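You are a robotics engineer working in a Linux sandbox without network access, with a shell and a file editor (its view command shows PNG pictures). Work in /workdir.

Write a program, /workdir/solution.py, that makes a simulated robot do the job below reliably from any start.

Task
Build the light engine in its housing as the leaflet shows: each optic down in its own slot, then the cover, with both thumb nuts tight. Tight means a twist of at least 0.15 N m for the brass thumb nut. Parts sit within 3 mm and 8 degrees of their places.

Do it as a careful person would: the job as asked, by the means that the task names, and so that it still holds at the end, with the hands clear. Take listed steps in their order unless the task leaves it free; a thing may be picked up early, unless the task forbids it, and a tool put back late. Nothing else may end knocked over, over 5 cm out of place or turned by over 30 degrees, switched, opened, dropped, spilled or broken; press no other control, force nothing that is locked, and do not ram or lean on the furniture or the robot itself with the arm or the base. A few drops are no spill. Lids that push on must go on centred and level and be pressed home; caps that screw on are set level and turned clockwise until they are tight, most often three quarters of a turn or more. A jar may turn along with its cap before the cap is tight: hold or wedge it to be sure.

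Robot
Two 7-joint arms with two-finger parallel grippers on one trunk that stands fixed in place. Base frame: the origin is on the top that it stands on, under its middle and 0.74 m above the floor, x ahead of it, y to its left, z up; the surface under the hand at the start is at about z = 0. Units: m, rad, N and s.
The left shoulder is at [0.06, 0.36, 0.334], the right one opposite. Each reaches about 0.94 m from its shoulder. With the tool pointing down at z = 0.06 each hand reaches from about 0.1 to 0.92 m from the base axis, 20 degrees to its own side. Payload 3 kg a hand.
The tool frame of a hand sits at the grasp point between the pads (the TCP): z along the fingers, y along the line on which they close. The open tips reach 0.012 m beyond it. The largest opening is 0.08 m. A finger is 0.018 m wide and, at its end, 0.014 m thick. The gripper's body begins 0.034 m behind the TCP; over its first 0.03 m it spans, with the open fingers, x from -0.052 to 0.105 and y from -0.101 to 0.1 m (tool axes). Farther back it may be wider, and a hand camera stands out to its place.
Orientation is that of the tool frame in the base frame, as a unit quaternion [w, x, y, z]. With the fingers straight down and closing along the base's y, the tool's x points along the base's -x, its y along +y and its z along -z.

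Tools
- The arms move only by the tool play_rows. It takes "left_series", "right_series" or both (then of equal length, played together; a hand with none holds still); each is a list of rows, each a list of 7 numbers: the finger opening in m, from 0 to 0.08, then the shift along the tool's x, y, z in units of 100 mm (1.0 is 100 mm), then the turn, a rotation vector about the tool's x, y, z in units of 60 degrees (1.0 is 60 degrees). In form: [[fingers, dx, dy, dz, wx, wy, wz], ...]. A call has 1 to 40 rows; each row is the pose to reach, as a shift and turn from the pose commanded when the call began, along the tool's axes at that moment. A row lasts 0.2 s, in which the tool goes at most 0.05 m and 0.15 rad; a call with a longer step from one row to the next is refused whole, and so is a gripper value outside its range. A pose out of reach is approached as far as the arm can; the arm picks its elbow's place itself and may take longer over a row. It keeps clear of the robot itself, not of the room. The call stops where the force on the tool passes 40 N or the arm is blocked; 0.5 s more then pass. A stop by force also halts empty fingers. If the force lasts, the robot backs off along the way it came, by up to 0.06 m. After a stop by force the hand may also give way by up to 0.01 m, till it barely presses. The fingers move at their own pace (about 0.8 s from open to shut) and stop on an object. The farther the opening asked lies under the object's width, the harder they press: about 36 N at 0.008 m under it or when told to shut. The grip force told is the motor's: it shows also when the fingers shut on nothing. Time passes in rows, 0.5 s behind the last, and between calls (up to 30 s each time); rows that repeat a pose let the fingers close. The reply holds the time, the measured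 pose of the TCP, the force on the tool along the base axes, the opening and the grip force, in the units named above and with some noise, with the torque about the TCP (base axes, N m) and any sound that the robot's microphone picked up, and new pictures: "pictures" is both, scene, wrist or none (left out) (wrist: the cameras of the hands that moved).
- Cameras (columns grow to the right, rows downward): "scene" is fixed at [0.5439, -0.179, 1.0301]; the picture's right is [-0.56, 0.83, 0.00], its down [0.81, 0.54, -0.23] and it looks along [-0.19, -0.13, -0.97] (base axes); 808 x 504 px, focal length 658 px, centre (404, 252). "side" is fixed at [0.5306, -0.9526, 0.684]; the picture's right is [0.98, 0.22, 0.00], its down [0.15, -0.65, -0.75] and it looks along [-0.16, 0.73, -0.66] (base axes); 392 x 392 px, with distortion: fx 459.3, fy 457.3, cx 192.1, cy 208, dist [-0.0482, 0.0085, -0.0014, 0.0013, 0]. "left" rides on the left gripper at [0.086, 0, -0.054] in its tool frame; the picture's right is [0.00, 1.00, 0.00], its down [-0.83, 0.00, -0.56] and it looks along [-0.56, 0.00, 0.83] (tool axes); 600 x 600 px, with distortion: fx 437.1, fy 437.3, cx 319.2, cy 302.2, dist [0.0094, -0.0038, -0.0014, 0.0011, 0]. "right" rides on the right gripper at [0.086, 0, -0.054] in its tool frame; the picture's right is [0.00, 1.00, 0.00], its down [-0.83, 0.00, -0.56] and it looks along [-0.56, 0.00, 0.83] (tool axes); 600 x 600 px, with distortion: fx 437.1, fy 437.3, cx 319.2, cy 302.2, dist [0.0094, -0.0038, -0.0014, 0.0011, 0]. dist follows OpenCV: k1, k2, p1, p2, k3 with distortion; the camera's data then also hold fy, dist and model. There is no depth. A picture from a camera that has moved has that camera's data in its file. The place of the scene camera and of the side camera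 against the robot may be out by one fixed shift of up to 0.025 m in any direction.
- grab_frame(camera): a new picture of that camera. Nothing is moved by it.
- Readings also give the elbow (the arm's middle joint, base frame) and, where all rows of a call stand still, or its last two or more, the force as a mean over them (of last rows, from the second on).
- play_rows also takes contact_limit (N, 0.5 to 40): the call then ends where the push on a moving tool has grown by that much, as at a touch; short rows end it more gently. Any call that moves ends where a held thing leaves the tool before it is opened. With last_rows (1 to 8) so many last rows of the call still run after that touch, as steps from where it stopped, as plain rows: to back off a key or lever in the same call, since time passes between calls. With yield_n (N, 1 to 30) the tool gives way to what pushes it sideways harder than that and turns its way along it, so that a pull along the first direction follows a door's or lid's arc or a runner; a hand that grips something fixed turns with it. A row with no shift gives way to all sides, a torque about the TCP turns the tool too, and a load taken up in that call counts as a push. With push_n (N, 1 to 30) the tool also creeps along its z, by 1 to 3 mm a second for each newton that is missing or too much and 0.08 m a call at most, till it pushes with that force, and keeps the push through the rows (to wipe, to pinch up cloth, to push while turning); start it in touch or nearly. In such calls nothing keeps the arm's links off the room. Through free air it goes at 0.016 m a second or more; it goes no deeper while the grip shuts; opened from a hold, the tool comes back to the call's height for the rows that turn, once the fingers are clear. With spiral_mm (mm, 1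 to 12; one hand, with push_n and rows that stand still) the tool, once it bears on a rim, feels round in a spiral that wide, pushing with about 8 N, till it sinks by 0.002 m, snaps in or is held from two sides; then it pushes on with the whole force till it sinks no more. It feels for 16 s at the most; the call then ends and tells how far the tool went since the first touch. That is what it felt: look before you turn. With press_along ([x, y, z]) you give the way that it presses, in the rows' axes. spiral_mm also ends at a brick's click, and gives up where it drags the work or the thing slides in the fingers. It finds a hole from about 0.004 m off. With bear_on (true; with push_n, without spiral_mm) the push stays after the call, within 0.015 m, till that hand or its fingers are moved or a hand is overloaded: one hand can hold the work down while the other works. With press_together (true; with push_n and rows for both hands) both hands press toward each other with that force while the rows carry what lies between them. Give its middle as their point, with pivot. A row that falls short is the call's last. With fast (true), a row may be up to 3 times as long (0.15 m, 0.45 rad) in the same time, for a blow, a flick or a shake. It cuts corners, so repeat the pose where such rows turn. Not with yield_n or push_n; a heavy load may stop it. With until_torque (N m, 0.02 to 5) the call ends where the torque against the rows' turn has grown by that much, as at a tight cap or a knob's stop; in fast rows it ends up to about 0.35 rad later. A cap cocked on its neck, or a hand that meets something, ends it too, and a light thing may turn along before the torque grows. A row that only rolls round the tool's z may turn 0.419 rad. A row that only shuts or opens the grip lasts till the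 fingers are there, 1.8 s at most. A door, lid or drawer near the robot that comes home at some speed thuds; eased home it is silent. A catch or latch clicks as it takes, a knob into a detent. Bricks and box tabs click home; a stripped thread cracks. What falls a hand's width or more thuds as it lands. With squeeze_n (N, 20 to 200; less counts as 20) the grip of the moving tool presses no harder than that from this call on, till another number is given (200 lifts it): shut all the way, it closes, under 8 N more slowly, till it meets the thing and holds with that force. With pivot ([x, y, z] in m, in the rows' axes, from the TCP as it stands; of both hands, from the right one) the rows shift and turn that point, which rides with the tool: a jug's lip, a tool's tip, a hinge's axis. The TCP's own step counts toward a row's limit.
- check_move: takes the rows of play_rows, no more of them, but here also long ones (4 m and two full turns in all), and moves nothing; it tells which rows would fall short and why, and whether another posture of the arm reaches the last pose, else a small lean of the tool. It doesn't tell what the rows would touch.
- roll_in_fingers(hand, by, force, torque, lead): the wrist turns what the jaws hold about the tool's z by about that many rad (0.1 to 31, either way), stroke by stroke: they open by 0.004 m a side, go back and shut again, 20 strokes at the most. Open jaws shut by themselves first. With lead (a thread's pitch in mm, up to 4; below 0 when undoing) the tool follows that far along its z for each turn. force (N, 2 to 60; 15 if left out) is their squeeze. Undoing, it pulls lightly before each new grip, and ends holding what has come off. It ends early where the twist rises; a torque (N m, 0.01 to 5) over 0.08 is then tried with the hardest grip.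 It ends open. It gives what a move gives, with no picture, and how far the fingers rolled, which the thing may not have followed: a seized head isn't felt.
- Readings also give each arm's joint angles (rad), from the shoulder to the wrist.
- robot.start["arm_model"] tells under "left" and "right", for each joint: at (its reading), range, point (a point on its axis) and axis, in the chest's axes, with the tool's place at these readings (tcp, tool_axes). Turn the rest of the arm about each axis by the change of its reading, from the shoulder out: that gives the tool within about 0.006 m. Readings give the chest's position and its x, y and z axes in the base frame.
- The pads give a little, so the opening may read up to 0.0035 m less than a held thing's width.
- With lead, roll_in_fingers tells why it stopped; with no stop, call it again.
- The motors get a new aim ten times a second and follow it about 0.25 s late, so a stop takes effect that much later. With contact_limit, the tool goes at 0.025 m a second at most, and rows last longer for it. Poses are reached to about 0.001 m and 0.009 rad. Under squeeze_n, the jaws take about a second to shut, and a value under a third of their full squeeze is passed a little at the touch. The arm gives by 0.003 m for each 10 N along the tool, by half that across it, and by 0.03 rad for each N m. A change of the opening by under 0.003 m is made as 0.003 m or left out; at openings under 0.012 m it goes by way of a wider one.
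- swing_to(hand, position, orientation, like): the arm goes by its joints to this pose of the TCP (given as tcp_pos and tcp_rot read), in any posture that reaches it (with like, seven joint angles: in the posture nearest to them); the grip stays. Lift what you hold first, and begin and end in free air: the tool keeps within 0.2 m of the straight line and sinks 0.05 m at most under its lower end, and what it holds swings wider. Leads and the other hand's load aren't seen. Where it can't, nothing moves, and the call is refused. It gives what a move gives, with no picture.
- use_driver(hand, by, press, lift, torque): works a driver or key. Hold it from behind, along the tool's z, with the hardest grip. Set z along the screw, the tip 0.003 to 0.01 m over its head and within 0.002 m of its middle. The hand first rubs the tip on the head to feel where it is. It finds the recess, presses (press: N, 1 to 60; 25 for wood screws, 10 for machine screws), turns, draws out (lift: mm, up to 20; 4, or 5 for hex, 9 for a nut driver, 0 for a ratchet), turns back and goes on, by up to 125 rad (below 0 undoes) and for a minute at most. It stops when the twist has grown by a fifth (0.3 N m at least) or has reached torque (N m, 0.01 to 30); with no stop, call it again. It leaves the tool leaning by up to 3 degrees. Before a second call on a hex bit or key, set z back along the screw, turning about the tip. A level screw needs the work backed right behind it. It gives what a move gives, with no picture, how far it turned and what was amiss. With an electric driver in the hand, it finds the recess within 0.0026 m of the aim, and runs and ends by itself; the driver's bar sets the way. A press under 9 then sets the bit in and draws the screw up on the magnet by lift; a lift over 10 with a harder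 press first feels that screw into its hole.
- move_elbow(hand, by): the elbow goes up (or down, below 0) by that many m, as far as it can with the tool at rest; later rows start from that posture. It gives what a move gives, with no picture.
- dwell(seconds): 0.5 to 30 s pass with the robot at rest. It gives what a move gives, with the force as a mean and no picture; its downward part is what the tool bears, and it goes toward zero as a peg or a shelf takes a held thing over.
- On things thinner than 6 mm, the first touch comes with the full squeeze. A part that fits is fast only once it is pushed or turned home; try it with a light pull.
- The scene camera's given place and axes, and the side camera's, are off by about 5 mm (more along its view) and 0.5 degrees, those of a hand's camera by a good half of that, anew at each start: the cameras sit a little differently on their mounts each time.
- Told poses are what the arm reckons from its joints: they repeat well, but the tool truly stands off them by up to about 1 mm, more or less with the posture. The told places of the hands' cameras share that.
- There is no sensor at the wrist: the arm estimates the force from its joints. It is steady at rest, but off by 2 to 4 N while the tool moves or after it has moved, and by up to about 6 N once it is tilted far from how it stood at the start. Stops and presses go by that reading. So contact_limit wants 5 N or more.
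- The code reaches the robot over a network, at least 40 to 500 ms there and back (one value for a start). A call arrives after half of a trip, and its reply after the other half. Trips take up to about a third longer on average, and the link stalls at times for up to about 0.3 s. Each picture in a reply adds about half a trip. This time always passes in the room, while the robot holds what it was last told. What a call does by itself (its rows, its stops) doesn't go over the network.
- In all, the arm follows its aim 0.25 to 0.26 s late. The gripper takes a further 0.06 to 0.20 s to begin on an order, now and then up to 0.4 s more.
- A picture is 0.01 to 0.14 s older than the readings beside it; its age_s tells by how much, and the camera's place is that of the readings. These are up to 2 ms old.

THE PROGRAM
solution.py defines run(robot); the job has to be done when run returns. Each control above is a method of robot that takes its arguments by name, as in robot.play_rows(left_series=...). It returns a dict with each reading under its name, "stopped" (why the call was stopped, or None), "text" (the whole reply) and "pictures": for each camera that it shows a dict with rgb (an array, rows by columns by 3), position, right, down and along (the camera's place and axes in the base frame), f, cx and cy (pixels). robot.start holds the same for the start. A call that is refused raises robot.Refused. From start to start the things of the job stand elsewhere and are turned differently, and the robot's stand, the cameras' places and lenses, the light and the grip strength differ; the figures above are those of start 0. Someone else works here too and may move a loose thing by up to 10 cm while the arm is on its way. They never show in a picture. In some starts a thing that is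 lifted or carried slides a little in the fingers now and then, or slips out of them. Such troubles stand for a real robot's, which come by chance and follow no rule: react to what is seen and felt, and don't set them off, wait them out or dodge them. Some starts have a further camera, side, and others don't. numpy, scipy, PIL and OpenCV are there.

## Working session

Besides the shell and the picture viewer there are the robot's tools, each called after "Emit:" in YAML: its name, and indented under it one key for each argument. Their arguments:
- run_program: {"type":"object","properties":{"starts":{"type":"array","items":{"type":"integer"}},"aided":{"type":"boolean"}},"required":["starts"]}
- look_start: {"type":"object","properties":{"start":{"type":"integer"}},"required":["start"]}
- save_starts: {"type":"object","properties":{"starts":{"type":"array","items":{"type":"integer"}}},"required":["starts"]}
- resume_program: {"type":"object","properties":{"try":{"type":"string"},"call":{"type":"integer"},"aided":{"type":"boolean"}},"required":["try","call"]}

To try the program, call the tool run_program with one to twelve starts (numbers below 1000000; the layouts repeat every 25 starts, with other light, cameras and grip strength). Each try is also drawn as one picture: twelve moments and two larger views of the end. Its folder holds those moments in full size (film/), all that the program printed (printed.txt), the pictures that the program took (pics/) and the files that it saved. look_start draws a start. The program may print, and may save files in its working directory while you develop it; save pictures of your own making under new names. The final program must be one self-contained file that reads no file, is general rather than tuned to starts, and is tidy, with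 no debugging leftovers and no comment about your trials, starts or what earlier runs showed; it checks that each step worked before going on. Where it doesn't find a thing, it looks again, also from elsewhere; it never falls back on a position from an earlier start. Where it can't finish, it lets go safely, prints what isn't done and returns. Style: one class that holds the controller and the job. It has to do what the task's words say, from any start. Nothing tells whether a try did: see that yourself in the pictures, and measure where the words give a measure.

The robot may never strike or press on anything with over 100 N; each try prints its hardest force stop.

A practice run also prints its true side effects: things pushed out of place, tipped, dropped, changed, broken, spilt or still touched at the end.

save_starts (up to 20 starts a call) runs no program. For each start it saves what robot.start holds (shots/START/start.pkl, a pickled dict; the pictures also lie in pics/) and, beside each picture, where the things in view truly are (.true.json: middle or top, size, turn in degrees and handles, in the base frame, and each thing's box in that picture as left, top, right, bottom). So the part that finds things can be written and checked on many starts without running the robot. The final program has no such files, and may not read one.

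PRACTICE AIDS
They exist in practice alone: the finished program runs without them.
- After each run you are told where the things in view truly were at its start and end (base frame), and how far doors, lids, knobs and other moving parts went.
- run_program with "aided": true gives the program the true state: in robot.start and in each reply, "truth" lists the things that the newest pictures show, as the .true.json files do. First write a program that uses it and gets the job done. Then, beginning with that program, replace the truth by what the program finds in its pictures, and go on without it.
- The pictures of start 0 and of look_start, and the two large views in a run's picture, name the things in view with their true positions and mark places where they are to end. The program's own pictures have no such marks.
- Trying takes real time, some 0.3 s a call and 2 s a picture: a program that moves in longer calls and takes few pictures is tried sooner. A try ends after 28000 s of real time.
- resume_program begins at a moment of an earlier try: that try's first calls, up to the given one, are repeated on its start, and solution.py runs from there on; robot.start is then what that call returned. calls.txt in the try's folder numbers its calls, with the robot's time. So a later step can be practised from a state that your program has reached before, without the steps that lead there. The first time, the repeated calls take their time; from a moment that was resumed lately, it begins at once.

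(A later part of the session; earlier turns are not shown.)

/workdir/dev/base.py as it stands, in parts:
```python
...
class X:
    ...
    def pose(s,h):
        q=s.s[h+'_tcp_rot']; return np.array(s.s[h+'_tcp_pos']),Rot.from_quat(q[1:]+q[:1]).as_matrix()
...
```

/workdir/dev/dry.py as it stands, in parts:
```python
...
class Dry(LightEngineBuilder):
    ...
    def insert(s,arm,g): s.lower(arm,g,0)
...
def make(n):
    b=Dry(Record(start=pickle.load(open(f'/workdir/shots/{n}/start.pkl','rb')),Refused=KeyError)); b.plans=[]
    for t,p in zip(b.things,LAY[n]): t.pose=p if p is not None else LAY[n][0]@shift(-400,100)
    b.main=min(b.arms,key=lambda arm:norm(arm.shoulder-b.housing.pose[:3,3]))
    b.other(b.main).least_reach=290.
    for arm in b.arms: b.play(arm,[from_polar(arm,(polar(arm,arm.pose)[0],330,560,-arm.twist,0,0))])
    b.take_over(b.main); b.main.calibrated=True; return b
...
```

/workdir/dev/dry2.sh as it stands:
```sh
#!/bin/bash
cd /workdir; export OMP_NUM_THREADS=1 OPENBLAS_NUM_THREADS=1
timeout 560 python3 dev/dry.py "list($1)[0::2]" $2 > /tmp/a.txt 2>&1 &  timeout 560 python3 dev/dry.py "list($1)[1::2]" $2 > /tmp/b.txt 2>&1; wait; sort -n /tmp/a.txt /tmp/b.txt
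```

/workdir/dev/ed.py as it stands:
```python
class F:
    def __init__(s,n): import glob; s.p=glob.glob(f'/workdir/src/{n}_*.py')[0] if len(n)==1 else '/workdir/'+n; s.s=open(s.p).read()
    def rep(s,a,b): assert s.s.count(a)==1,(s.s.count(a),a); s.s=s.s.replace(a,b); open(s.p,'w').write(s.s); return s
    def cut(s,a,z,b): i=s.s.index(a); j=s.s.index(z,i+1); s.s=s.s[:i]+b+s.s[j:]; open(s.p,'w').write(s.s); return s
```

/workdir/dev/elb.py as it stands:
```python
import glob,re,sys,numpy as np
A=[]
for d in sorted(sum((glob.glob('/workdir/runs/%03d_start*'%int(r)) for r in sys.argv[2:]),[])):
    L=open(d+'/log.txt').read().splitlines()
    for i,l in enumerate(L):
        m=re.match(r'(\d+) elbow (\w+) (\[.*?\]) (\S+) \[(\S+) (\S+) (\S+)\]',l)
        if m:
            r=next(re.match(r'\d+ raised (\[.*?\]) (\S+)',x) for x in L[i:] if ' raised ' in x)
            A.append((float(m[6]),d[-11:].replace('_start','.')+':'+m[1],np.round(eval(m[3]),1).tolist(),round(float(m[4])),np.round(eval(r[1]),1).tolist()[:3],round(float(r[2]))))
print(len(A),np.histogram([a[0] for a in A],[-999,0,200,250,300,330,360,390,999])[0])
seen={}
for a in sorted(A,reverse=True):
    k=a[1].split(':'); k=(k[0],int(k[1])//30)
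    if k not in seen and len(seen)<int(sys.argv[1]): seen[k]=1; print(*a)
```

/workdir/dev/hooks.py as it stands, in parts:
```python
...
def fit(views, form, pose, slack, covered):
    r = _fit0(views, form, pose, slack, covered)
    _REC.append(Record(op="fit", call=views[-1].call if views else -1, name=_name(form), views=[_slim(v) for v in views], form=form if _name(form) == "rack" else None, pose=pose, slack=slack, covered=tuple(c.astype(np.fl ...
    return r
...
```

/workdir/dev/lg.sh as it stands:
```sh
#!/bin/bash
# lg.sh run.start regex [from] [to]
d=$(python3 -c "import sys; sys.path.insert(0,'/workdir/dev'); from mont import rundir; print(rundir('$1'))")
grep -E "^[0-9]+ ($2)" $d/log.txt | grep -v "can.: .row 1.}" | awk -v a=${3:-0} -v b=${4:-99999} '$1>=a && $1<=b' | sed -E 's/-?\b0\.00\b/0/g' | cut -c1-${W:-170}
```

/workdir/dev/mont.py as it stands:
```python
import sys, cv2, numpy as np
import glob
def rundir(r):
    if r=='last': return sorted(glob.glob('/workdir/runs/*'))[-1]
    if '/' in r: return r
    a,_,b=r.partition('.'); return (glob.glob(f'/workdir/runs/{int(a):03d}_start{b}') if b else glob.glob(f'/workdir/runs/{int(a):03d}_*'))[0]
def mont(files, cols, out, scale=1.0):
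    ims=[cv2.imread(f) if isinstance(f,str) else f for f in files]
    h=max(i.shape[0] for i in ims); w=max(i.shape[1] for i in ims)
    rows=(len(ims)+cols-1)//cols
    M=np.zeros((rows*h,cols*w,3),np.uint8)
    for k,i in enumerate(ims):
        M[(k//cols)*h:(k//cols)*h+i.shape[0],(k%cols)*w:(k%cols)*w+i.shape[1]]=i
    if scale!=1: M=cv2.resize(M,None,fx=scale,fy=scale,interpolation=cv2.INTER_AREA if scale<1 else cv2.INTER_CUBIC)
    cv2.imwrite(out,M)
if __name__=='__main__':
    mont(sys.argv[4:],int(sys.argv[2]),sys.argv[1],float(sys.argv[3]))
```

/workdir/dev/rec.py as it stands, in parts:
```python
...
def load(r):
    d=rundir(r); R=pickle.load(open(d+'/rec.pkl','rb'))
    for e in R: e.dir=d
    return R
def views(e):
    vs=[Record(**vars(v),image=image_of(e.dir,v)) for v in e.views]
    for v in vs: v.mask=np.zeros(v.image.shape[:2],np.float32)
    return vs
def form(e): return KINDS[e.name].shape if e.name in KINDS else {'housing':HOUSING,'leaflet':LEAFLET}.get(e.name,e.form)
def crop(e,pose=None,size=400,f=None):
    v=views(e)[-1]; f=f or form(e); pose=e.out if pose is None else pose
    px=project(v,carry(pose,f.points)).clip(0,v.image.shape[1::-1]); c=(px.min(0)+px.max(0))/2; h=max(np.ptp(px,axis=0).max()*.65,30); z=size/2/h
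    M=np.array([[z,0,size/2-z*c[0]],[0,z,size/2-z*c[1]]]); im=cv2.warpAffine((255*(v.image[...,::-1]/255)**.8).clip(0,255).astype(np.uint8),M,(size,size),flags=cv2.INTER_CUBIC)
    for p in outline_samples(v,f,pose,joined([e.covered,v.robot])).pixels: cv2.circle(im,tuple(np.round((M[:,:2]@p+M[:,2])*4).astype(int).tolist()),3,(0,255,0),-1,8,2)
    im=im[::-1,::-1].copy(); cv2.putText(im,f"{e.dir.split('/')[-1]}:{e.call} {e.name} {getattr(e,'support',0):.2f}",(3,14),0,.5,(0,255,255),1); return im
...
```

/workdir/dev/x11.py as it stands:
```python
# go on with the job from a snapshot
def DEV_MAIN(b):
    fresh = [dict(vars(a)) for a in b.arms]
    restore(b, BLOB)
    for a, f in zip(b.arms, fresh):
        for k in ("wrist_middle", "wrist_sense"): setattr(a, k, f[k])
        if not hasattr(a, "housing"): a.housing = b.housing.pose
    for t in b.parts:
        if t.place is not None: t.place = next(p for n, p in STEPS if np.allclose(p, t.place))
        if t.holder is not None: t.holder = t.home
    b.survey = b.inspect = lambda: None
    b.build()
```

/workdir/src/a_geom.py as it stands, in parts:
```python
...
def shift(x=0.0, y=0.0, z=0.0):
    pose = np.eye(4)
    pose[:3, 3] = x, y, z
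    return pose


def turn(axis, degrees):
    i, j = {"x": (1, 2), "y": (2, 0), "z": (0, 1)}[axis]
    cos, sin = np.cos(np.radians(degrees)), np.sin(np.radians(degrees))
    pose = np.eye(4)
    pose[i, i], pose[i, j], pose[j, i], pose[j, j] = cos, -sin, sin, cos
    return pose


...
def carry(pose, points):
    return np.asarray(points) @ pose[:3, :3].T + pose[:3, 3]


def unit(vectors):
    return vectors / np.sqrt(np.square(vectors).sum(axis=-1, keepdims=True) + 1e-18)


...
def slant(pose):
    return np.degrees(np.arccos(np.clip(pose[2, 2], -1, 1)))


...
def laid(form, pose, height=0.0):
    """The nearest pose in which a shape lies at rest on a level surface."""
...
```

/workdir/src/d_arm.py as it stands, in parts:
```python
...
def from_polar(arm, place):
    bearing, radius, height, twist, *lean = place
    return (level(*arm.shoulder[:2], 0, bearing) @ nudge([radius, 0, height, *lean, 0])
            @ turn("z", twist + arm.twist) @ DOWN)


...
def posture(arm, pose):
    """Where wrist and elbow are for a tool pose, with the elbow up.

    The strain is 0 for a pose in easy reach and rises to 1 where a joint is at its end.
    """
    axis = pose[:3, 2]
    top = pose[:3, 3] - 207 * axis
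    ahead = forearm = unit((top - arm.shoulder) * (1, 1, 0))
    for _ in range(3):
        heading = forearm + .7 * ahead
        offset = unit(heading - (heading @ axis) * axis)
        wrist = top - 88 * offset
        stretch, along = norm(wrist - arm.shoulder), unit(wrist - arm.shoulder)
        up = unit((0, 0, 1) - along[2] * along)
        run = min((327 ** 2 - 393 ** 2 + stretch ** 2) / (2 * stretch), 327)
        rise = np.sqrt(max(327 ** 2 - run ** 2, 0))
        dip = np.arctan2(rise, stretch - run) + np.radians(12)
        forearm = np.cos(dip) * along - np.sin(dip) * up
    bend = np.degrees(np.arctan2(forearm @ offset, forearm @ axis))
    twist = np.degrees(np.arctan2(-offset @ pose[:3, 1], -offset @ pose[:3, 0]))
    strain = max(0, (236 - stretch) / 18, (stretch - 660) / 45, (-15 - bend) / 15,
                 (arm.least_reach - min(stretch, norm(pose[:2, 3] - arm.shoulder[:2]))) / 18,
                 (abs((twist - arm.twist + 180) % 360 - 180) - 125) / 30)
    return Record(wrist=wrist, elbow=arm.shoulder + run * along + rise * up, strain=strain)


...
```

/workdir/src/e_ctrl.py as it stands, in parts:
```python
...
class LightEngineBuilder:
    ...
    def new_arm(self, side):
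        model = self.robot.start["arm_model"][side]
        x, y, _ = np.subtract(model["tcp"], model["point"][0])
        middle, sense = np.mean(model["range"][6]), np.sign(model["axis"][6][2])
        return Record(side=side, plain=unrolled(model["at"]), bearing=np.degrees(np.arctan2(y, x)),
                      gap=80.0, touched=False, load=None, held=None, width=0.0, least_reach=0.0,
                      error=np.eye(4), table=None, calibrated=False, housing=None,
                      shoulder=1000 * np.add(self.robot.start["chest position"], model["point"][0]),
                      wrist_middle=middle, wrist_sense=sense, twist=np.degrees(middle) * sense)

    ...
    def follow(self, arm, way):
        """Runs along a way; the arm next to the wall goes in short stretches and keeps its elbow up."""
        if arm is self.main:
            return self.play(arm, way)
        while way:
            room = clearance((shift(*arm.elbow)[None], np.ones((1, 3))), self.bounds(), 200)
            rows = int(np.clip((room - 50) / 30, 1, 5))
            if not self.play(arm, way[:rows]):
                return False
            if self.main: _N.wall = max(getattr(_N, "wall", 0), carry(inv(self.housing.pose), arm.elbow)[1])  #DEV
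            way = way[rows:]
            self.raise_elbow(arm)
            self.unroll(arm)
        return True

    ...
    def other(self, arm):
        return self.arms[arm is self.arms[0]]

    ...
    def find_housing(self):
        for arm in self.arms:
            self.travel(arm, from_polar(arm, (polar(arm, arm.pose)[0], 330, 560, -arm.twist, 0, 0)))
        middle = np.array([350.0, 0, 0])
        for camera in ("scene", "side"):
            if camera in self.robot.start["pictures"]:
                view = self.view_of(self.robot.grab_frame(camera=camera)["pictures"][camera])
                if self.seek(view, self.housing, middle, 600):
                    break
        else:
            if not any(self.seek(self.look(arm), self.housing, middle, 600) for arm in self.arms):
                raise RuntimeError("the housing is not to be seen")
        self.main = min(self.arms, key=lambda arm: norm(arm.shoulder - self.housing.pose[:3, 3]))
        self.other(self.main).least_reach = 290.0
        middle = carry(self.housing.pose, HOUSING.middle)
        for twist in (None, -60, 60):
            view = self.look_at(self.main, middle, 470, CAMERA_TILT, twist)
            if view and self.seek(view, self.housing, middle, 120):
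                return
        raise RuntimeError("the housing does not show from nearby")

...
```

```bash
cd /workdir && python3 dev/elb.py 22 39 37 2>&1 | cut -c1-120; cat dev/fk.py
```

```text
447 [ 92 144  85  69  35   8   8   6]
426.14 039.51:191 [-0.4, 0.7, 1.0, 2.5, -2.2, 0.7, 2.0] 196 [-0.3, 0.6, 1.0] 166
422.52 039.51:148 [-0.4, 0.7, 1.0, 2.5, -2.1, 0.6, 1.9] 192 [-0.2, 0.6, 0.9] 138
380.39 037.11:95 [1.7, -0.6, -0.8, 2.1, -0.4, 1.5, 0.5] 152 [1.2, -0.4, -0.4] 66
379.4 039.51:151 [-0.2, 0.6, 0.9, 2.5, -2.0, 0.4, 1.9] 150 [0.0, 0.4, 0.6] 96
376.55 037.11:89 [2.7, -0.6, -1.5, 1.9, -0.6, 1.3, 0.8] 162 [2.6, -0.5, -1.6] 134
353.48 039.32:81 [-0.4, 0.5, 1.4, 1.7, -0.5, 1.4, 0.6] 124 [-0.3, 0.4, 1.3] 91
344.59 039.51:1072 [0.2, 1.1, 1.3, 1.8, -0.9, 1.1, -1.3] 253 [0.9, 0.5, 0.3] 37
338.06 037.34:83 [-0.9, 0.4, 1.8, 1.9, -0.4, 1.4, 0.5] 102 [-1.3, 0.1, 2.1] 37
333.23 039.29:632 [-0.5, 0.5, 2.1, 2.4, -0.7, 1.0, -2.2] 141 [-1.0, 0.3, 2.6] 56
330.88 037.34:536 [-0.4, 0.5, 2.1, 2.4, -0.7, 1.0, -2.1] 151 [-0.8, 0.3, 2.4] 79
320.32 039.32:1686 [1.2, -0.7, -0.3, 2.5, -0.0, 1.3, -0.4] 69 [1.0, -0.7, -0.1] 23
318.71 037.34:599 [-0.2, 0.5, 1.7, 2.5, -0.7, 0.9, -2.2] 170 [-0.9, 0.1, 2.4] 16
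316.68 039.29:674 [0.3, 1.3, 1.7, 2.2, -1.2, 1.7, 0.4] 367 [0.2, 0.8, 1.6] 247
309.62 039.45:575 [1.2, -0.6, -0.4, 2.4, -0.1, 1.3, 0.5] 72 [1.0, -0.5, -0.2] 33
307.81 037.42:7197 [1.0, -0.7, -0.4, 2.4, -0.2, 1.4, -0.9] 83 [0.9, -0.6, -0.2] 49
307.67 037.42:7764 [1.0, -0.7, -0.4, 2.4, -0.2, 1.4, -0.9] 83 [0.9, -0.6, -0.2] 49
307.39 039.33:591 [1.1, -0.7, -0.4, 2.1, -0.2, 1.7, 0.3] 97 [0.9, -0.6, -0.2] 61
307.11 037.42:4172 [1.0, -0.7, -0.4, 2.4, -0.2, 1.4, -0.9] 82 [0.9, -0.6, -0.2] 47
306.89 037.42:8389 [1.0, -0.7, -0.4, 2.4, -0.2, 1.4, -0.9] 82 [0.9, -0.6, -0.2] 47
305.77 037.42:8955 [1.0, -0.7, -0.3, 2.4, -0.2, 1.4, -0.9] 81 [0.9, -0.6, -0.2] 48
305.61 037.42:6629 [1.0, -0.6, -0.3, 2.4, -0.2, 1.4, -0.9] 80 [0.8, -0.6, -0.2] 46
305.48 039.32:1022 [-0.3, 0.4, 1.8, 2.4, -0.4, 0.9, -1.5] 128 [-0.9, 0.1, 2.3] 27
import sys; sys.path.insert(0,'/workdir/dev')
from dry import *
def fk(model,chest,q):
    T=np.eye(4); pts=[]
    for a,p,q0,qi in zip(model['axis'],model['point'],model['at'],list(q)+list(model['at'][len(q):])):
        p=1000*np.array(p); pts.append(carry(T,p)+chest)
        T=T@shift(*p)@nudge([0,0,0,*np.degrees(qi-q0)*np.array(a)])@shift(*-p)
    return np.array(pts),carry(T,1000*np.array(model['tcp']))+chest
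if __name__=='__main__':
    b=make(8); s=b.robot.start; H=level(368.72,-284.68,0,-45.18); Lf=level(545.65,-151.72,3.1,-57.41)
    for q,pol in (([-0.206,0.904,1.072,2.302],[-51,575,78,66,17,-44]),([-0.248,0.784,0.972,2.576],None)):
        P,t=fk(s['arm_model']['left'],1000*np.array(s['chest position']),q)
        print(P[:5]); print(carry(inv(H),P[:5])); print('leaflet frame',carry(inv(Lf),P[:5]))
        if pol:
            j=posture(b.arms[0],from_polar(b.arms[0],pol)); print('model',j.elbow,j.wrist)
```

```bash
cd /workdir && python3 - <<'EOF'
import sys; sys.path.insert(0,'dev')
from ed import F
d=F('d')
d.rep('''    The strain is 0 for a pose in easy reach and rises to 1 where a joint is at its end.
''','''    The strain is 0 for a pose in easy reach and rises to 1 where a joint is at its end. For an
    arm by the wall it also rises where the elbow would swing out: folded up, or with the wrist
    about to flip.
''')
d.cut('''    twist = np.degrees(np.arctan2(-offset''','''    return Record(wrist''','''    across = unit(forearm - (forearm @ axis) * axis) if arm.by_wall else offset
    twist = np.degrees(np.arctan2(-across @ pose[:3, 1], -across @ pose[:3, 0]))
    strain = max(0, (236 - stretch) / 18, (stretch - 660) / 45, (-15 - bend) / 15,
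                 (abs((twist - arm.twist + 180) % 360 - 180) - 125) / 30, 3 * (.8 - across @ offset),
                 arm.by_wall * (290 - min(stretch, norm(pose[:2, 3] - arm.shoulder[:2]))) / 18)
''')
e=F('e')
e.rep("least_reach=0.0,","by_wall=False,")
e.rep("self.other(self.main).least_reach = 290.0","self.other(self.main).by_wall = True")
e.rep('''        """Runs along a way; the arm next to the wall goes in short stretches and keeps its elbow up."""
        if arm is self.main:''','''        """Runs along a way; an arm that may be by the wall goes in short stretches and keeps its elbow up."""
        if arm is self.main:''')
F('dev/dry.py').rep("b.other(b.main).least_reach=290.","b.other(b.main).by_wall=True")
F('dev/x11.py').rep('''        if not hasattr(a, "housing")''','''        a.by_wall = a is not b.main
        if not hasattr(a, "housing")''')
EOF
cat > /tmp/b.py <<'EOF'
import sys,re; sys.path.insert(0,'/workdir/dev')
from dry import *
b=make(1); R=b.arms[1]
for p in ([49.32,442.64,165.6,-57.34,-9.75,-27.63],[48,462,38,-63,-9,-27],[80,643,38,29,27,-8],[68,600,38,-68,-12,-28],[82,584,26,29,14,-4],[48,462,38,0,0,0],[48,330,38,0,0,0],[48,400,38,0,15,0],[48,400,38,0,30,0],[48,500,38,0,45,0]):
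    P=from_polar(R,p); s=strain(R,P); R.by_wall=False; print(p,'%.2f %.2f'%(s,strain(R,P))); R.by_wall=True
EOF
python3 /tmp/b.py; dev/dry2.sh "range(25)" 0,15,16,17,18 | cut -c1-110 | grep -E ">|FAIL"; timeout 400 python3 dev/dry.py "[1]"
```

```text
[49.32, 442.64, 165.6, -57.34, -9.75, -27.63] 3.26 0.00
[48, 462, 38, -63, -9, -27] 3.93 0.00
[80, 643, 38, 29, 27, -8] 0.00 0.00
[68, 600, 38, -68, -12, -28] 3.05 0.00
[82, 584, 26, 29, 14, -4] 0.00 0.00
[48, 462, 38, 0, 0, 0] 0.00 0.00
[48, 330, 38, 0, 0, 0] 1.79 0.00
[48, 400, 38, 0, 15, 0] 0.00 0.00
[48, 400, 38, 0, 30, 0] 0.00 0.00
[48, 500, 38, 0, 45, 0] 0.00 0.00
0 24s prism>:31 objec>:15 nut>:40
8 9s prism*:27 objec>*:15 objec*:54 nut*:20 nut*:28
10 8s objec>:25 nut*:10
11 8s objec>:36 objec*:42 nut*:21
12 8s prism*:41 objec>:41 objec*:39 cover*:27 nut*:12 nut*:29
13 18s objec>:30 objec*:28 cover>:29 nut>:50
14 8s prism*:43 objec*:34 nut>:71 nut*:21
16 14s objec*:5 cover*:6 nut*:11 nut>*:16
17 11s objec*:34 cover*:24 nut>:51
18 14s objec>:65 objec*:11 cover*:7 nut*:10 nut>*:27
19 8s objec>:28 cover*:21
20 18s prism*:23 objec>:25 nut>:16
21 7s objec>:59 objec*:10 cover*:9 nut*:15
22 11s objec*:6 cover*:13 nut*:10 nut>*:30
1 41s prism*:35 red p>*:25 red p*:19 green*:20 blue >*:25 blue *:21 mirro*:23 mirro*:24 mirro*:36 relay>*:16 relay*:16 pink *:24 yello>*:27 yello*:16 lens *:22 lens >*:33 lens *:15 conde*:45 objec*:39 nut*:37
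```

```bash
cd /workdir && W=150 dev/lg.sh 39.32 "SETBACK|found|option|gripped|STOP" 225 720 | sed -E 's/stopped in row [0-9]+ //; s/; the commanded.*//' | head -56
```

```text
226 gripped 42.00 [-0.70 1.90 0] [-0.28 0.39 0.23 | -0.14 0.09 -0.14]
229 STOP (right hand): the held thing left the tool
231 SETBACK the mirror slipped out of the fingers
249 found mirror slant 26 [226.17 143.59 47.71]   
251 option right mirror 37.29 [0 9.81 39.53 | 180.00 40.53 90.00] 42.00 [2, 570, 70, -3, 9, -12] [74, 520, 40, 61, 39, 11]
256 STOP touch
256 gripped 48.00 [0.40 0.50 1.30] [-0.99 -0.66 -5.35 | 0.01 0.22 -0.03]
258 SETBACK the fingers did not close on the mirror
276 found mirror slant 74 [248.91 70.68 15.84]   
282 option right mirror 63.65 [-25.08 10.56 19.00 | 90.00 0 0.43] 38.00 [-4, 559, 26, -10, 13, 9] [54, 432, 13, 21, 0, 0]
288 gripped 37.00 [-1.10 1.10 0.10] [1.03 0.27 -0.22 | 0.21 -0.15 -0.13]
312 found mirror slant 90 [-209.45 149.99 2.25]   
316 option right mirror 58.95 [0 13.50 34.00 | 180.00 -62.00 -90.00] 42.00 [52, 409, 16, -66, -10, -26] [73, 521, 34, -118, 59, 18]
322 gripped 41.00 [-0.50 1.20 1.90] [-0.27 -0.27 -0.31 | -0.10 -0.09 -0.07]
326 STOP touch
327 STOP touch
347 found mirror slant 82 [-405.10 192.32 7.09]   
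364 option right mirror 57.45 [0 -7.33 45.21 | 180.00 -54.35 90.00] 42.00 [70, 529, 18, 65, 27, 9] [52, 425, 45, 23, -50, 20]
371 gripped 0 [0 0.80 0.80] [0.59 -0.02 -0.03 | 0.07 0.23 -0.06]
373 SETBACK the fingers did not close on the mirror
382 found mirror slant 78 [-406.60 191.65 6.94]   
395 option right mirror 43.23 [0 -7.60 41.05 | 180.00 -63.05 90.00] 42.00 [71, 528, 19, 63, 13, 9] [52, 429, 41, -7, -39, 50]
402 gripped 0 [0.50 0.70 0.70] [-0.23 -0.90 0.24 | 0.16 -0.03 0.05]
404 SETBACK the fingers did not close on the mirror
422 found mirror slant 84 [-398.20 179.08 4.77]   
430 option right mirror 56.71 [-0.79 -9.83 35.12 | 179.26 -55.97 86.68] 43.00 [71, 506, 17, 47, 28, 1] [52, 427, 35, 19, -50, 25]
437 gripped 41.00 [-0.10 0.80 0.60] [-0.19 0.51 -0.46 | -0.10 -0.41 -0.27]
441 STOP touch
461 found mirror slant 90 [-192.14 142.70 2.24]   
467 option right mirror 54.41 [-15.00 12.50 19.00 | -90.00 0 -165.00] 38.00 [50, 400, 15, -69, -6, -14] [75, 503, 15, -60, -4, -14]
473 gripped 36.70 [-0.70 0.20 1.60] [0.06 -0.13 -0.02 | 0.12 0.03 0.30]
497 found mirror slant 87 [-420.79 181.86 2.69]   
505 option right mirror 45.89 [6.14 11.46 19.00 | -90.00 0 174.45] 38.00 [75, 524, 15, -58, -3, 1] [52, 417, 14, 113, -2, -5]
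511 gripped 37.00 [-0.30 1.30 0.80] [-0.70 0.34 -0.20 | -0.13 -0.11 0.30]
536 found mirror slant 90 [-207.26 148.70 2.24]   
540 option right mirror 65.83 [0 13.50 34.00 | -180.00 -62.00 -90.00] 42.00 [52, 407, 16, -66, -10, -26] [73, 521, 34, -118, 59, 18]
546 gripped 37.00 [-0.70 0.40 2.00] [0 -0.13 -0.34 | 0.08 0.06 -0.02]
548 SETBACK the fingers did not close on the mirror
557 found mirror slant 76 [-205.62 150.92 8.91]   
563 option right mirror 53.89 [0 10.85 11.33 | 0 -88.56 90.00] 42.00 [52, 426, 18, 22, -15, 3] [75, 519, 13, 30, -1, 0]
569 gripped 40.80 [-1.50 0.70 0.80] [-0.40 -0.52 -0.40 | -0.18 0.08 0.04]
573 STOP touch
594 found mirror slant 90 [-419.24 180.62 6.15]   
597 option right mirror 65.96 [0 11.25 34.00 | 180.00 -62.00 -90.00] 42.00 [74, 532, 18, 121, 7, 27] [52, 431, 34, -7, -38, 49]
603 gripped 36.70 [0.10 0.70 0.60] [-0.09 0.04 0.44 | -0.36 0.23 0.11]
605 SETBACK the fingers did not close on the mirror
624 found mirror slant 90 [-415.33 180.08 6.15]   
627 option right mirror 80.63 [0 11.25 34.00 | 180.00 -62.00 -90.00] 42.00 [74, 530, 18, 122, 6, 27] [52, 431, 34, -7, -38, 49]
633 gripped 37.00 [-0.50 1.60 0.60] [0.09 0.86 0.46 | 0.23 0.05 -0.02]
635 SETBACK the fingers did not close on the mirror
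654 found mirror slant 87 [-412.46 179.67 5.39]   
656 option right mirror 77.34 [-1.58 -10.46 34.48 | 179.30 -59.48 82.56] 43.00 [72, 510, 17, 34, 28, -5] [52, 432, 34, -15, -30, 52]
662 gripped 40.80 [-0.40 0.20 0.90] [0 -0.88 0.21 | 0.22 0.14 0]
666 STOP touch
667 STOP touch
687 found mirror slant 0 [-208.99 148.71 18.74]   
```

```bash
cd /workdir && W=130 dev/lg.sh 39.32 "examined|candidate" 300 660; python3 dev/rec.py 39.32 5 256 347 382 422 536 557 594 624 654 312 497 && sed -n '/^def settle/,/^def top_foremost/p' src/c_vision.py
```

```text
303 candidate mirror 3 0.71 57.19 [307.76 -41.04 1.99 | -90.79 0.30 -59.72]
312 examined mirror 6 0.64 96.17 [308.83 -40.88 3.51 | -94.43 1.83 -58.82]
338 candidate mirror 3 0.71 59.32 [234.49 138.81 10.80 | 99.49 3.98 -90.39]
347 examined mirror 6 0.70 128.72 [234.76 136.75 9.93 | 97.65 0.74 -90.09]
382 examined mirror 3 0.76 70.77 [232.99 137.52 11.19 | 101.95 -3.97 -90.47]
413 candidate mirror 3 0.80 79.72 [229.73 116.78 9.21 | 97.95 2.91 -106.61]
422 examined mirror 6 0.71 127.70 [193.49 128.23 3.12 | -83.95 3.96 -107.06]
452 candidate mirror 3 0.79 74.57 [341.58 -65.35 2.01 | -88.41 1.07 26.55]
461 examined mirror 6 0.63 89.14 [323.78 -31.34 2.00 | 90.50 -3.06 26.18]
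488 candidate mirror 3 0.68 51.66 [213.58 130.46 6.16 | -96.38 -4.57 59.83]
497 examined mirror 6 0.63 87.25 [214.03 131.26 4.13 | -93.29 -5.54 61.41]
527 candidate mirror 3 0.74 63.92 [314.10 -15.61 2.24 | 92.68 0.63 31.25]
536 examined mirror 6 0.63 91.27 [342.00 -23.79 5.03 | 90.24 -2.34 -59.29]
557 examined mirror 3 0.77 72.57 [319.56 -16.84 4.71 | 76.44 -2.87 29.28]
585 candidate mirror 3 0.72 60.86 [179.72 149.92 3.17 | -81.83 5.53 -121.10]
594 examined mirror 6 0.68 116.02 [207.14 154.93 5.64 | -90.41 2.06 150.04]
615 candidate mirror 3 0.73 62.99 [213.48 127.26 13.89 | 106.33 4.73 -119.74]
624 examined mirror 6 0.69 118.60 [190.85 118.70 5.60 | 89.79 2.20 151.03]
645 candidate mirror 3 0.70 57.41 [182.93 141.70 10.18 | -91.99 -14.24 -118.11]
654 examined mirror 6 0.61 81.44 [185.13 142.09 4.91 | -87.46 8.05 -118.21]
def settle(views, form, guesses, covered):
    """The best fit from any of the guesses, also tried in the quarter turns that look alike."""
    def best(poses, slack, earlier=()):
        fits = [*earlier, *(fit(views, form, pose, slack, covered) for pose in poses)]
        return sorted((found for found in fits if rests_on(form, found.pose, covered, 2.5)),
                      key=lambda found: -found.proof)

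    def flat(poses):
        poses = (laid(form, pose, height) for pose in poses for height in SURFACES)
        return [pose for pose in poses if rests_on(form, pose, covered, 1)]

    size = np.ptp(form.points, axis=0)
    turns = [nudge([*form.middle, *quarter.as_rotvec(degrees=True)]) @ shift(*-form.middle)
             for quarter in Rotation.create_group("O") if np.abs(np.abs(quarter.apply(size)) - size).max() < 11]
    dice, slack = np.random.default_rng(0), np.array([2, 2, 2.5, *[min(6, 400 / size.max())] * 3])
    fits = best(flat(guesses), slack * (1, 1, .2, .1, .1, 1), best(guesses, 1.3 * slack))
    fits = best([found.pose for found in fits[:6]], slack, fits)
    for _ in range(3):
        jolts = [shift(*form.middle) @ nudge(dice.normal(0, 1.3 * slack)) @ shift(*-form.middle)
                 for _ in range(8)]
        fits = best([found.pose @ jolt for found in fits[:2] for jolt in jolts], slack, fits)
        others = [found.pose @ other for found in fits[:1] for other in turns]
        fits = best(flat(others), slack * (1, 1, .2, .1, .1, 1), best(others, slack, fits))
    return (*best([found.pose for found in fits[:6]], .3 * slack), Record(pose=None, share=0.0, proof=0.0))[0]


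def right_way_up(views, form, pose):
    """Corrects the pose of a lying objective: its foot is on top if it hides the ring's ribs."""
    over = shift(*form.middle) @ turn("y", 180) @ shift(*-form.middle)
    upright = max(pose, pose @ over, key=lambda way: way[2, 2])
    lines = carry(upright, RIB_LINES)
    at_foot, beside = sum(np.diff(colours_at(view.image, project(view, lines)).mean(axis=2)).std(axis=1)
                          for view in views)
    return upright if at_foot > .55 * beside else upright @ over
```

View /workdir/view/m1.png

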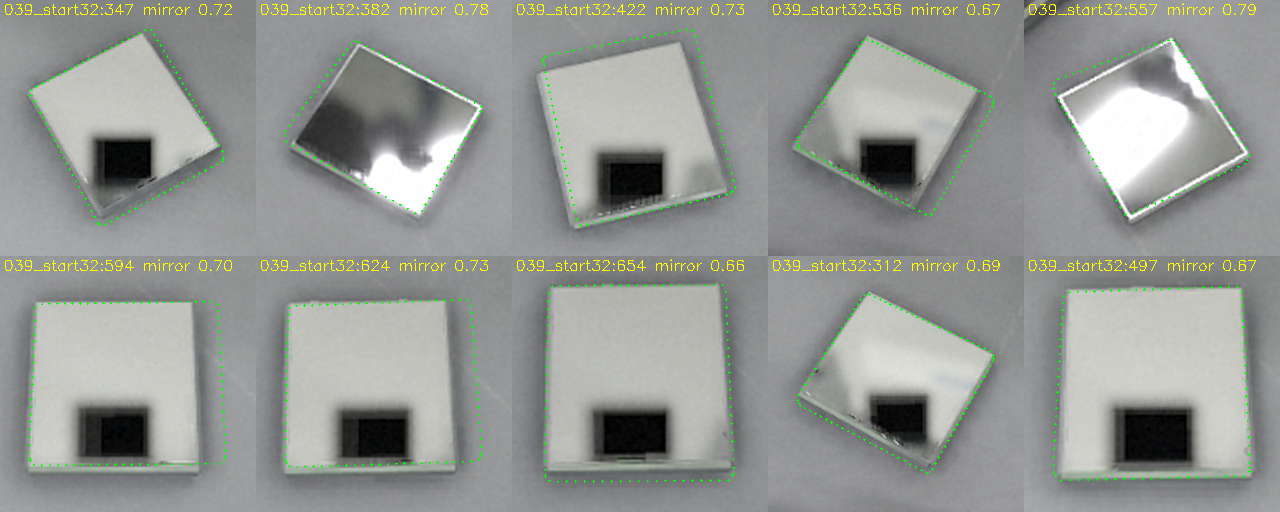

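```bash
cd /workdir && sed -n '/^def outline_samples/,/^def detect(/p' src/c_vision.py; sed -n '/^def masked/,/^def settle/p' src/c_vision.py
```

```text
def outline_samples(view, form, pose, covered):
    """Visible points on the outlines of a shape's solids, with their outward normals."""
    points, tangents, owners = [], [], []
    for index, piece in enumerate(form.solids):
        if not piece.outline:
            continue
        corners = project(view, carry(pose, piece.points))
        ring = cv2.convexHull(corners.astype(np.float32), returnPoints=False)[:, 0]
        starts, ends = piece.points[ring], piece.points[np.roll(ring, -1)]
        lengths = norm(ends - starts, axis=1)
        pitch = 4 * distance(pose @ piece.frame, view.frame) / view.fx
        marks = np.arange(pitch / 2, lengths.sum(), pitch)
        side = np.searchsorted(np.cumsum(lengths), marks)
        share = ((np.cumsum(lengths)[side] - marks) / lengths[side])[:, None]
        keep = (lengths[side] > 11.5) | (piece.outline == "plain")
        points.append((starts[side] * share + ends[side] * (1 - share))[keep])
        tangents.append(unit(ends - starts)[side][keep])
        owners.append(np.full(keep.sum(), index))
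    points, tangents, owners = map(np.concatenate, (points, tangents, owners))
    world, eye = carry(pose, points), view.frame[:3, 3]
    pixels = project(view, world)
    normals = unit(project(view, carry(pose, points + tangents)) - pixels)[:, ::-1] * (1, -1)
    own = blocked(eye, world, boxes_of(form, pose), -.05)
    own[owners, np.arange(len(owners))] = False
    keep = inside(view, pixels) & ~own.any(axis=0) & ((world - eye) @ view.frame[:3, 2] > 20)
    keep[keep] = ~blocked(eye, world[keep] + 2 * unit(eye - world[keep]), covered, .5).any(axis=0)
    return Record(points=points[keep], tangents=tangents[keep], pixels=pixels[keep], normals=normals[keep],
                  outlines=np.array([s.outline for s in form.solids])[owners[keep]],
                  colours=np.array([s.colour for s in form.solids])[owners[keep]])


def same_hue(seen, painted):
    """Tells where colours in a picture may be those of a paint, in light or in shade."""
    seen, painted = tones(seen)[..., 1:], tones(painted)[..., 1:]
    return np.min([norm(seen - depth * painted, axis=-1) for depth in np.arange(.4, 1.9, .2)], axis=0) < .4


def hues_agree(view, samples, tint):
    """Tells for each sample whether the solid's hue or the shape's tint shows just inside the outline."""
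    inner = samples.pixels[:, None] - np.c_[2:5] * samples.normals[:, None]
    seen = colours_at(view.image, inner).mean(axis=1) / view.table
    return same_hue(seen, samples.colours) | same_hue(seen, tint) | (samples.outlines != "plain")


def edge_strengths(view, samples, offsets):
    """How sharply the picture changes at each offset along each sample's normal."""
    reach = np.r_[offsets[0] - 1, offsets[0] - .5, offsets, offsets[-1] + .5, offsets[-1] + 1]
    line = samples.pixels[:, None] + reach[:, None] * samples.normals[:, None]
    along = (samples.normals[:, ::-1] * (1, -1))[:, None]
    profile = np.mean([colours_at(view.image, line + k * along) for k in (-2, -1, 0, 1, 2)], axis=0)
    profile = np.sqrt(profile / view.table + .1)
    change = profile[:, :-4] - profile[:, 4:]
    lighter = change.mean(axis=2)
    strength = np.sqrt(lighter ** 2 + 2 * np.sum((change - lighter[..., None]) ** 2, axis=2))
    return np.where((samples.outlines == "bright")[:, None] & (lighter < 0), 0, strength)


def edge_peaks(strength, offsets):
    """The exact offset of each local maximum, and its worth from 0 to 1."""
    before, here, after = strength[:, :-2], strength[:, 1:-1], strength[:, 2:]
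    peak = (here >= before) & (here > after) & (here > .012)
    exact = offsets[1:-1] + .25 * (before - after) / np.minimum(before - 2 * here + after, -1e-6) * peak
    rival = cv2.dilate(here, np.ones((1, 13), np.uint8))
    return exact, peak * here / (here + .03) * np.sqrt(here / (rival + 1e-6))


def fit(views, form, pose, slack, covered):
    """Moves a shape until its outline lies on the edges in the pictures.

    slack holds the doubt about the pose along and about the base axes. In the result,
    support is the part of the outline that met an edge, share the part that met an
    unexplained edge of the right hue, and proof grows with the length of these.
    """
    pivot, slack = shift(*carry(pose, form.middle)), np.asarray(slack, float)
    dice = np.random.default_rng(0)
    step, result = np.zeros(6), Record(pose=pose, support=0.0, proof=0.0, share=0.0, count=0, matches=[])
    for stage in range(4):
        current = pivot @ nudge(step * slack) @ inv(pivot) @ pose
        seen = [(v, outline_samples(v, form, current, joined([covered, v.robot]))) for v in views]
        seen = [(view, samples) for view, samples in seen if len(samples.points)]
        if sum(len(samples.points) for _, samples in seen) < 12:
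            return result
        moves = [pivot @ nudge((step + .01 * e) * slack) @ inv(pivot) @ pose for e in np.eye(6)]
        slopes = np.concatenate([
            np.stack([np.sum((project(view, carry(m, s.points)) - s.pixels) * s.normals, axis=1)
                      for m in moves], axis=1) * 100 for view, s in seen])
        spread = (1.0, .3, 0, 0)[stage]
        reach = int(np.clip(2.5 * spread * norm(slopes, axis=1).max(), 6, 60))
        offsets = np.arange(-reach, reach + .1, .5)
        exact, worth = edge_peaks(np.concatenate([edge_strengths(*pair, offsets) for pair in seen]), offsets)
        rows, change = np.arange(len(worth)), np.zeros(6)
        for scale, blur in ((spread, 1.8), (spread / 3, 1.2), (spread / 8, .8)) if spread else ():
            field = np.max([np.roll(worth, k, axis=1) * np.exp(-(k / 2 / blur) ** 2 / 2)
                            for k in range(-8, 9)], axis=0)
            field[:, [0, -1]] = 0
            trials = np.vstack([change, change + scale * dice.standard_normal((3000, 6))])
            some = rows[::len(rows) // 300 + 1]
            cells = np.clip(np.round(2 * (trials @ slopes[some].T + reach)) - 1, 0, worth.shape[1] - 1)
            merit = field[some, cells.astype(int)].mean(axis=1)
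            change = trials[np.argmax(merit - .004 * np.sum((step + trials)[:, slack > 0] ** 2, axis=1))]
        for width in (1.5, 1.0, .7, .7):
            misses = exact - (slopes @ change)[:, None]
            best = np.argmax(worth * np.exp(-(misses / (2 * width)) ** 2 / 2), axis=1)
            miss, target = misses[rows, best], exact[rows, best]
            weight = worth[rows, best] / (1 + (miss / width) ** 2) ** 2
            normal = slopes.T @ (slopes * weight[:, None]) + np.eye(6)
            change = np.linalg.solve(normal, slopes.T @ (weight * target) - step)
        step = step + change
    met = (np.abs(miss) < 1.2) & (worth[rows, best] > .3)
    cuts = np.cumsum([len(samples.points) for _, samples in seen])[:-1]
    matches = [Record(view=view, points=s.points[ok], normals=s.normals[ok],
                      pixels=(s.pixels + offset[:, None] * s.normals)[ok])
               for (view, s), ok, offset in zip(seen, np.split(met, cuts), np.split(target, cuts))]
    telling = [1 - colours_at(view.mask, s.pixels[None])[0] for view, s in seen]
    sure = np.array([weight @ (ok & hues_agree(*pair, form.tint))
                     for weight, ok, pair in zip(telling, np.split(met, cuts), seen)])
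    told = np.array([weight.sum() for weight in telling])
    share = .7 * sure.sum() / (told.sum() + 10) + .3 * np.min((sure + 5) / (told + 8))
    return Record(pose=pivot @ nudge(step * slack) @ inv(pivot) @ pose, support=met.mean(),
                  proof=told.sum() * (share - .45), share=share, count=len(met), matches=matches)


def convincing(form, found):
    """A grey shape needs more of its outline met than a coloured one, as chance gives it more."""
    return found.share > (.5 if np.ptp(form.tint) > .3 else .6)


def masked(view, filled, framed):
    """A view that disregards the filled boxes and makes little of the edges of the framed ones."""
    mask = np.zeros(view.image.shape[:2], np.float32)
    for (frames, halves), fill in ((framed, False), (filled, True)):
        for frame, half in zip(frames, 1.03 * halves + .5 if fill else halves):
            corners = carry(frame, CORNERS * half)
            if carry(inv(view.frame), corners)[:, 2].min() < 10:
                continue
            pixels = np.round(project(view, corners)).astype(np.int32)
            if fill:
                cv2.fillConvexPoly(mask, cv2.convexHull(pixels), 1)
            else:
                cv2.polylines(mask, [pixels[[0, 1, 3, 2, 0, 4, 5, 1, 3, 7, 5, 4, 6, 2, 6, 7]]], False, .7, 3)
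    return Record(**{**vars(view), "mask": mask})


def edge_maps(view, colour, blur):
    """For each of eight directions, how near each pixel lies to an edge of the colour across it."""
    ratios = cv2.GaussianBlur(view.image, (0, 0), 1) / view.table
    telling = cv2.dilate(np.float32(same_hue(ratios, colour)), np.ones((7, 7))) * (1 - view.mask)
    down, right = np.gradient(np.sqrt(ratios + .1), axis=(0, 1))
    straight, skew = (cv2.GaussianBlur(term.sum(axis=2), (0, 0), 1.5)
                      for term in (right ** 2 - down ** 2, 2 * right * down))
    strength, direction = np.hypot(straight, skew) * telling, np.arctan2(skew, straight) / 2
    maps = []
    for way in np.arange(8) * np.pi / 8:
        edges = strength / (strength + 6e-5) * np.exp(-(np.sin(direction - way) / .3) ** 2)
        near = cv2.GaussianBlur(cv2.dilate(edges, np.ones((int(blur) | 1,) * 2, np.uint8)), (0, 0), .6 * blur)
        maps.append((near - .7 * cv2.blur(near, (int(12 * blur),) * 2)) * (1 - view.mask))
    return np.pad(np.float32(maps)[:, 1:-1, 1:-1], ((0, 0), (1, 1), (1, 1)))


def rough_poses(views, form, centre, covered, turns, count):
    """Poses round a centre, turned in any of the given ways, whose outline lies near edges."""
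    poses = [grounded(form, pose) for pose in turns]
    tiles = carry(shift(*centre[:2]), list(product((-80, 0, 80), (-80, 0, 80), [10])))
    grid = np.array(list(product(range(-38, 40, 4), range(-38, 40, 4), (-10, -2, 3, 9, 17, 44))))
    merits = np.zeros((len(tiles), len(poses), len(grid)), np.float32)
    for view in views:
        maps = edge_maps(view, form.solids[0].colour, 2.5 * view.fx / norm(view.frame[:3, 3] - centre))
        stride, strokes = (1, maps.shape[2]), []
        for pose in poses:
            samples = outline_samples(view, form, shift(*centre[:2]) @ pose, joined([]))
            some = np.arange(24) * len(samples.points) // 24
            strokes.append(carry(pose, [samples.points[some], (samples.points + samples.tangents)[some]]))
        for tile, merit in zip(tiles, merits):
            starts, ends = np.moveaxis(project(view, tile + strokes), 1, 0)
            x, y = np.moveaxis(ends - starts, -1, 0)
            ways = np.round(np.arctan2(x, -y) * 8 / np.pi).astype(int) % 8
            offsets = np.round(starts - project(view, tile)).astype(int) @ stride + ways * maps[0].size
            anchors = np.round(project(view, tile + grid)).astype(int)
            seen, anchors = inside(view, anchors, 20), anchors @ stride
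            for row, offset in zip(merit, offsets):
                row += maps.take(offset[:, None] + anchors, mode="clip").mean(axis=0) * seen
    best, spots = merits.max(axis=2), []
    for tile, index in zip(*np.unravel_index(np.argsort(-best, axis=None)[:3000], best.shape)):
        spot = tiles[tile] + grid[merits[tile, index].argmax()]
        if len(spots) < count and sum(norm((spot - other)[:2]) < 12 for other in spots) < 4:
            if rests_on(form, shift(*spot) @ poses[index], covered, 7):
                spots.append(spot)
                yield shift(*spot) @ poses[index]


def any_poses(views, form, centre, covered):
    """Rough poses of a shape that has fallen: lying flat, or turned any way."""
    flat = [turn("z", yaw) @ rest for rest in rests_of(form) for yaw in range(0, 360, 8)]
    leaning = [nudge([0, 0, 0, *spin]) for spin in Rotation.random(2000, 0).as_rotvec(degrees=True)]
    return [*rough_poses(views, form, centre, covered, flat, 12),
            *rough_poses(views, form, centre, covered, leaning, 24)]


def settle(views, form, guesses, covered):
    """The best fit from any of the guesses, also tried in the quarter turns that look alike."""
    def best(poses, slack, earlier=()):
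        fits = [*earlier, *(fit(views, form, pose, slack, covered) for pose in poses)]
        return sorted((found for found in fits if rests_on(form, found.pose, covered, 2.5)),
                      key=lambda found: -found.proof)

    def flat(poses):
        poses = (laid(form, pose, height) for pose in poses for height in SURFACES)
        return [pose for pose in poses if rests_on(form, pose, covered, 1)]

    size = np.ptp(form.points, axis=0)
    turns = [nudge([*form.middle, *quarter.as_rotvec(degrees=True)]) @ shift(*-form.middle)
             for quarter in Rotation.create_group("O") if np.abs(np.abs(quarter.apply(size)) - size).max() < 11]
    dice, slack = np.random.default_rng(0), np.array([2, 2, 2.5, *[min(6, 400 / size.max())] * 3])
    fits = best(flat(guesses), slack * (1, 1, .2, .1, .1, 1), best(guesses, 1.3 * slack))
    fits = best([found.pose for found in fits[:6]], slack, fits)
    for _ in range(3):
        jolts = [shift(*form.middle) @ nudge(dice.normal(0, 1.3 * slack)) @ shift(*-form.middle)
                 for _ in range(8)]
        fits = best([found.pose @ jolt for found in fits[:2] for jolt in jolts], slack, fits)
        others = [found.pose @ other for found in fits[:1] for other in turns]
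        fits = best(flat(others), slack * (1, 1, .2, .1, .1, 1), best(others, slack, fits))
    return (*best([found.pose for found in fits[:6]], .3 * slack), Record(pose=None, share=0.0, proof=0.0))[0]


def right_way_up(views, form, pose):
    """Corrects the pose of a lying objective: its foot is on top if it hides the ring's ribs."""
    over = shift(*form.middle) @ turn("y", 180) @ shift(*-form.middle)
    upright = max(pose, pose @ over, key=lambda way: way[2, 2])
    lines = carry(upright, RIB_LINES)
    at_foot, beside = sum(np.diff(colours_at(view.image, project(view, lines)).mean(axis=2)).std(axis=1)
                          for view in views)
    return upright if at_foot > .55 * beside else upright @ over


def masked(view, filled, framed):
    """A view that disregards the filled boxes and makes little of the edges of the framed ones."""
    mask = np.zeros(view.image.shape[:2], np.float32)
    for (frames, halves), fill in ((framed, False), (filled, True)):
        for frame, half in zip(frames, 1.03 * halves + .5 if fill else halves):
            corners = carry(frame, CORNERS * half)
            if carry(inv(view.frame), corners)[:, 2].min() < 10:
                continue
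            pixels = np.round(project(view, corners)).astype(np.int32)
            if fill:
                cv2.fillConvexPoly(mask, cv2.convexHull(pixels), 1)
            else:
                cv2.polylines(mask, [pixels[[0, 1, 3, 2, 0, 4, 5, 1, 3, 7, 5, 4, 6, 2, 6, 7]]], False, .7, 3)
    return Record(**{**vars(view), "mask": mask})


def edge_maps(view, colour, blur):
    """For each of eight directions, how near each pixel lies to an edge of the colour across it."""
    ratios = cv2.GaussianBlur(view.image, (0, 0), 1) / view.table
    telling = cv2.dilate(np.float32(same_hue(ratios, colour)), np.ones((7, 7))) * (1 - view.mask)
    down, right = np.gradient(np.sqrt(ratios + .1), axis=(0, 1))
    straight, skew = (cv2.GaussianBlur(term.sum(axis=2), (0, 0), 1.5)
                      for term in (right ** 2 - down ** 2, 2 * right * down))
    strength, direction = np.hypot(straight, skew) * telling, np.arctan2(skew, straight) / 2
    maps = []
    for way in np.arange(8) * np.pi / 8:
        edges = strength / (strength + 6e-5) * np.exp(-(np.sin(direction - way) / .3) ** 2)
        near = cv2.GaussianBlur(cv2.dilate(edges, np.ones((int(blur) | 1,) * 2, np.uint8)), (0, 0), .6 * blur)
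        maps.append((near - .7 * cv2.blur(near, (int(12 * blur),) * 2)) * (1 - view.mask))
    return np.pad(np.float32(maps)[:, 1:-1, 1:-1], ((0, 0), (1, 1), (1, 1)))


def rough_poses(views, form, centre, covered, turns, count):
    """Poses round a centre, turned in any of the given ways, whose outline lies near edges."""
    poses = [grounded(form, pose) for pose in turns]
    tiles = carry(shift(*centre[:2]), list(product((-80, 0, 80), (-80, 0, 80), [10])))
    grid = np.array(list(product(range(-38, 40, 4), range(-38, 40, 4), (-10, -2, 3, 9, 17, 44))))
    merits = np.zeros((len(tiles), len(poses), len(grid)), np.float32)
    for view in views:
        maps = edge_maps(view, form.solids[0].colour, 2.5 * view.fx / norm(view.frame[:3, 3] - centre))
        stride, strokes = (1, maps.shape[2]), []
        for pose in poses:
            samples = outline_samples(view, form, shift(*centre[:2]) @ pose, joined([]))
            some = np.arange(24) * len(samples.points) // 24
            strokes.append(carry(pose, [samples.points[some], (samples.points + samples.tangents)[some]]))
        for tile, merit in zip(tiles, merits):
            starts, ends = np.moveaxis(project(view, tile + strokes), 1, 0)
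            x, y = np.moveaxis(ends - starts, -1, 0)
            ways = np.round(np.arctan2(x, -y) * 8 / np.pi).astype(int) % 8
            offsets = np.round(starts - project(view, tile)).astype(int) @ stride + ways * maps[0].size
            anchors = np.round(project(view, tile + grid)).astype(int)
            seen, anchors = inside(view, anchors, 20), anchors @ stride
            for row, offset in zip(merit, offsets):
                row += maps.take(offset[:, None] + anchors, mode="clip").mean(axis=0) * seen
    best, spots = merits.max(axis=2), []
    for tile, index in zip(*np.unravel_index(np.argsort(-best, axis=None)[:3000], best.shape)):
        spot = tiles[tile] + grid[merits[tile, index].argmax()]
        if len(spots) < count and sum(norm((spot - other)[:2]) < 12 for other in spots) < 4:
            if rests_on(form, shift(*spot) @ poses[index], covered, 7):
                spots.append(spot)
                yield shift(*spot) @ poses[index]


def any_poses(views, form, centre, covered):
    """Rough poses of a shape that has fallen: lying flat, or turned any way."""
    flat = [turn("z", yaw) @ rest for rest in rests_of(form) for yaw in range(0, 360, 8)]
    leaning = [nudge([0, 0, 0, *spin]) for spin in Rotation.random(2000, 0).as_rotvec(degrees=True)]
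    return [*rough_poses(views, form, centre, covered, flat, 12),
            *rough_poses(views, form, centre, covered, leaning, 24)]


def settle(views, form, guesses, covered):
```

```bash
cd /workdir && dev/lg.sh 39.32 "cal" 0 60 | tail -2; cat > /tmp/c.py <<'EOF'
import sys; sys.path.insert(0,'/workdir/dev')
from rec import *
R=load('39.32'); rows=[]
for c in (624,347):
    e=[e for e in R if e.op=='fit' and e.call==c and e.name=='mirror'][-1]; vs=views(e); f=form(e); res=[]
    for q in (0,90):
        p=laid(f,e.out@shift(*f.middle)@turn('y',q)@shift(*-f.middle))
        for _ in range(3): r=fit(vs,f,p,(2,2,.5,.6,.6,6),e.covered); p=r.pose
        print(c,q,'%.2f %.2f %.0f'%(r.support,r.share,r.proof),carry(r.pose,f.middle),slant(r.pose)); res.append(r)
    r=max(res,key=lambda r:r.proof)
    rows.append(np.hstack([crop(Record(**{**vars(e),'views':[v]}),r.pose,256) for v in e.views]))
cv2.imwrite('/workdir/view/m1.png',np.vstack(rows))
EOF
python3 /tmp/c.py
```

```text
37 cal 0.99 676 [0.41 -1.87 2.66 -0.06 0.19 -0.16 -2.02 -1.38 0.26 -0.13 0.05 0.13] 0.63
40 cal 0.99 619 [0.50 -1.76 2.54 -0.06 0.16 -0.11 -2.02 -1.43 0.44 -0.14 0.05 0.06] 0.63
624 0 0.64 0.61 81 [199.38 134.53   3.18] 91.7780653671394
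624 90 0.65 0.61 79 [198.12 136.65   2.23] 89.66773218867628
347 0 0.67 0.62 83 [215.11 138.84   3.05] 90.40304344680376
347 90 0.65 0.60 76 [218.32 138.82   6.12] 91.09219493952843
```

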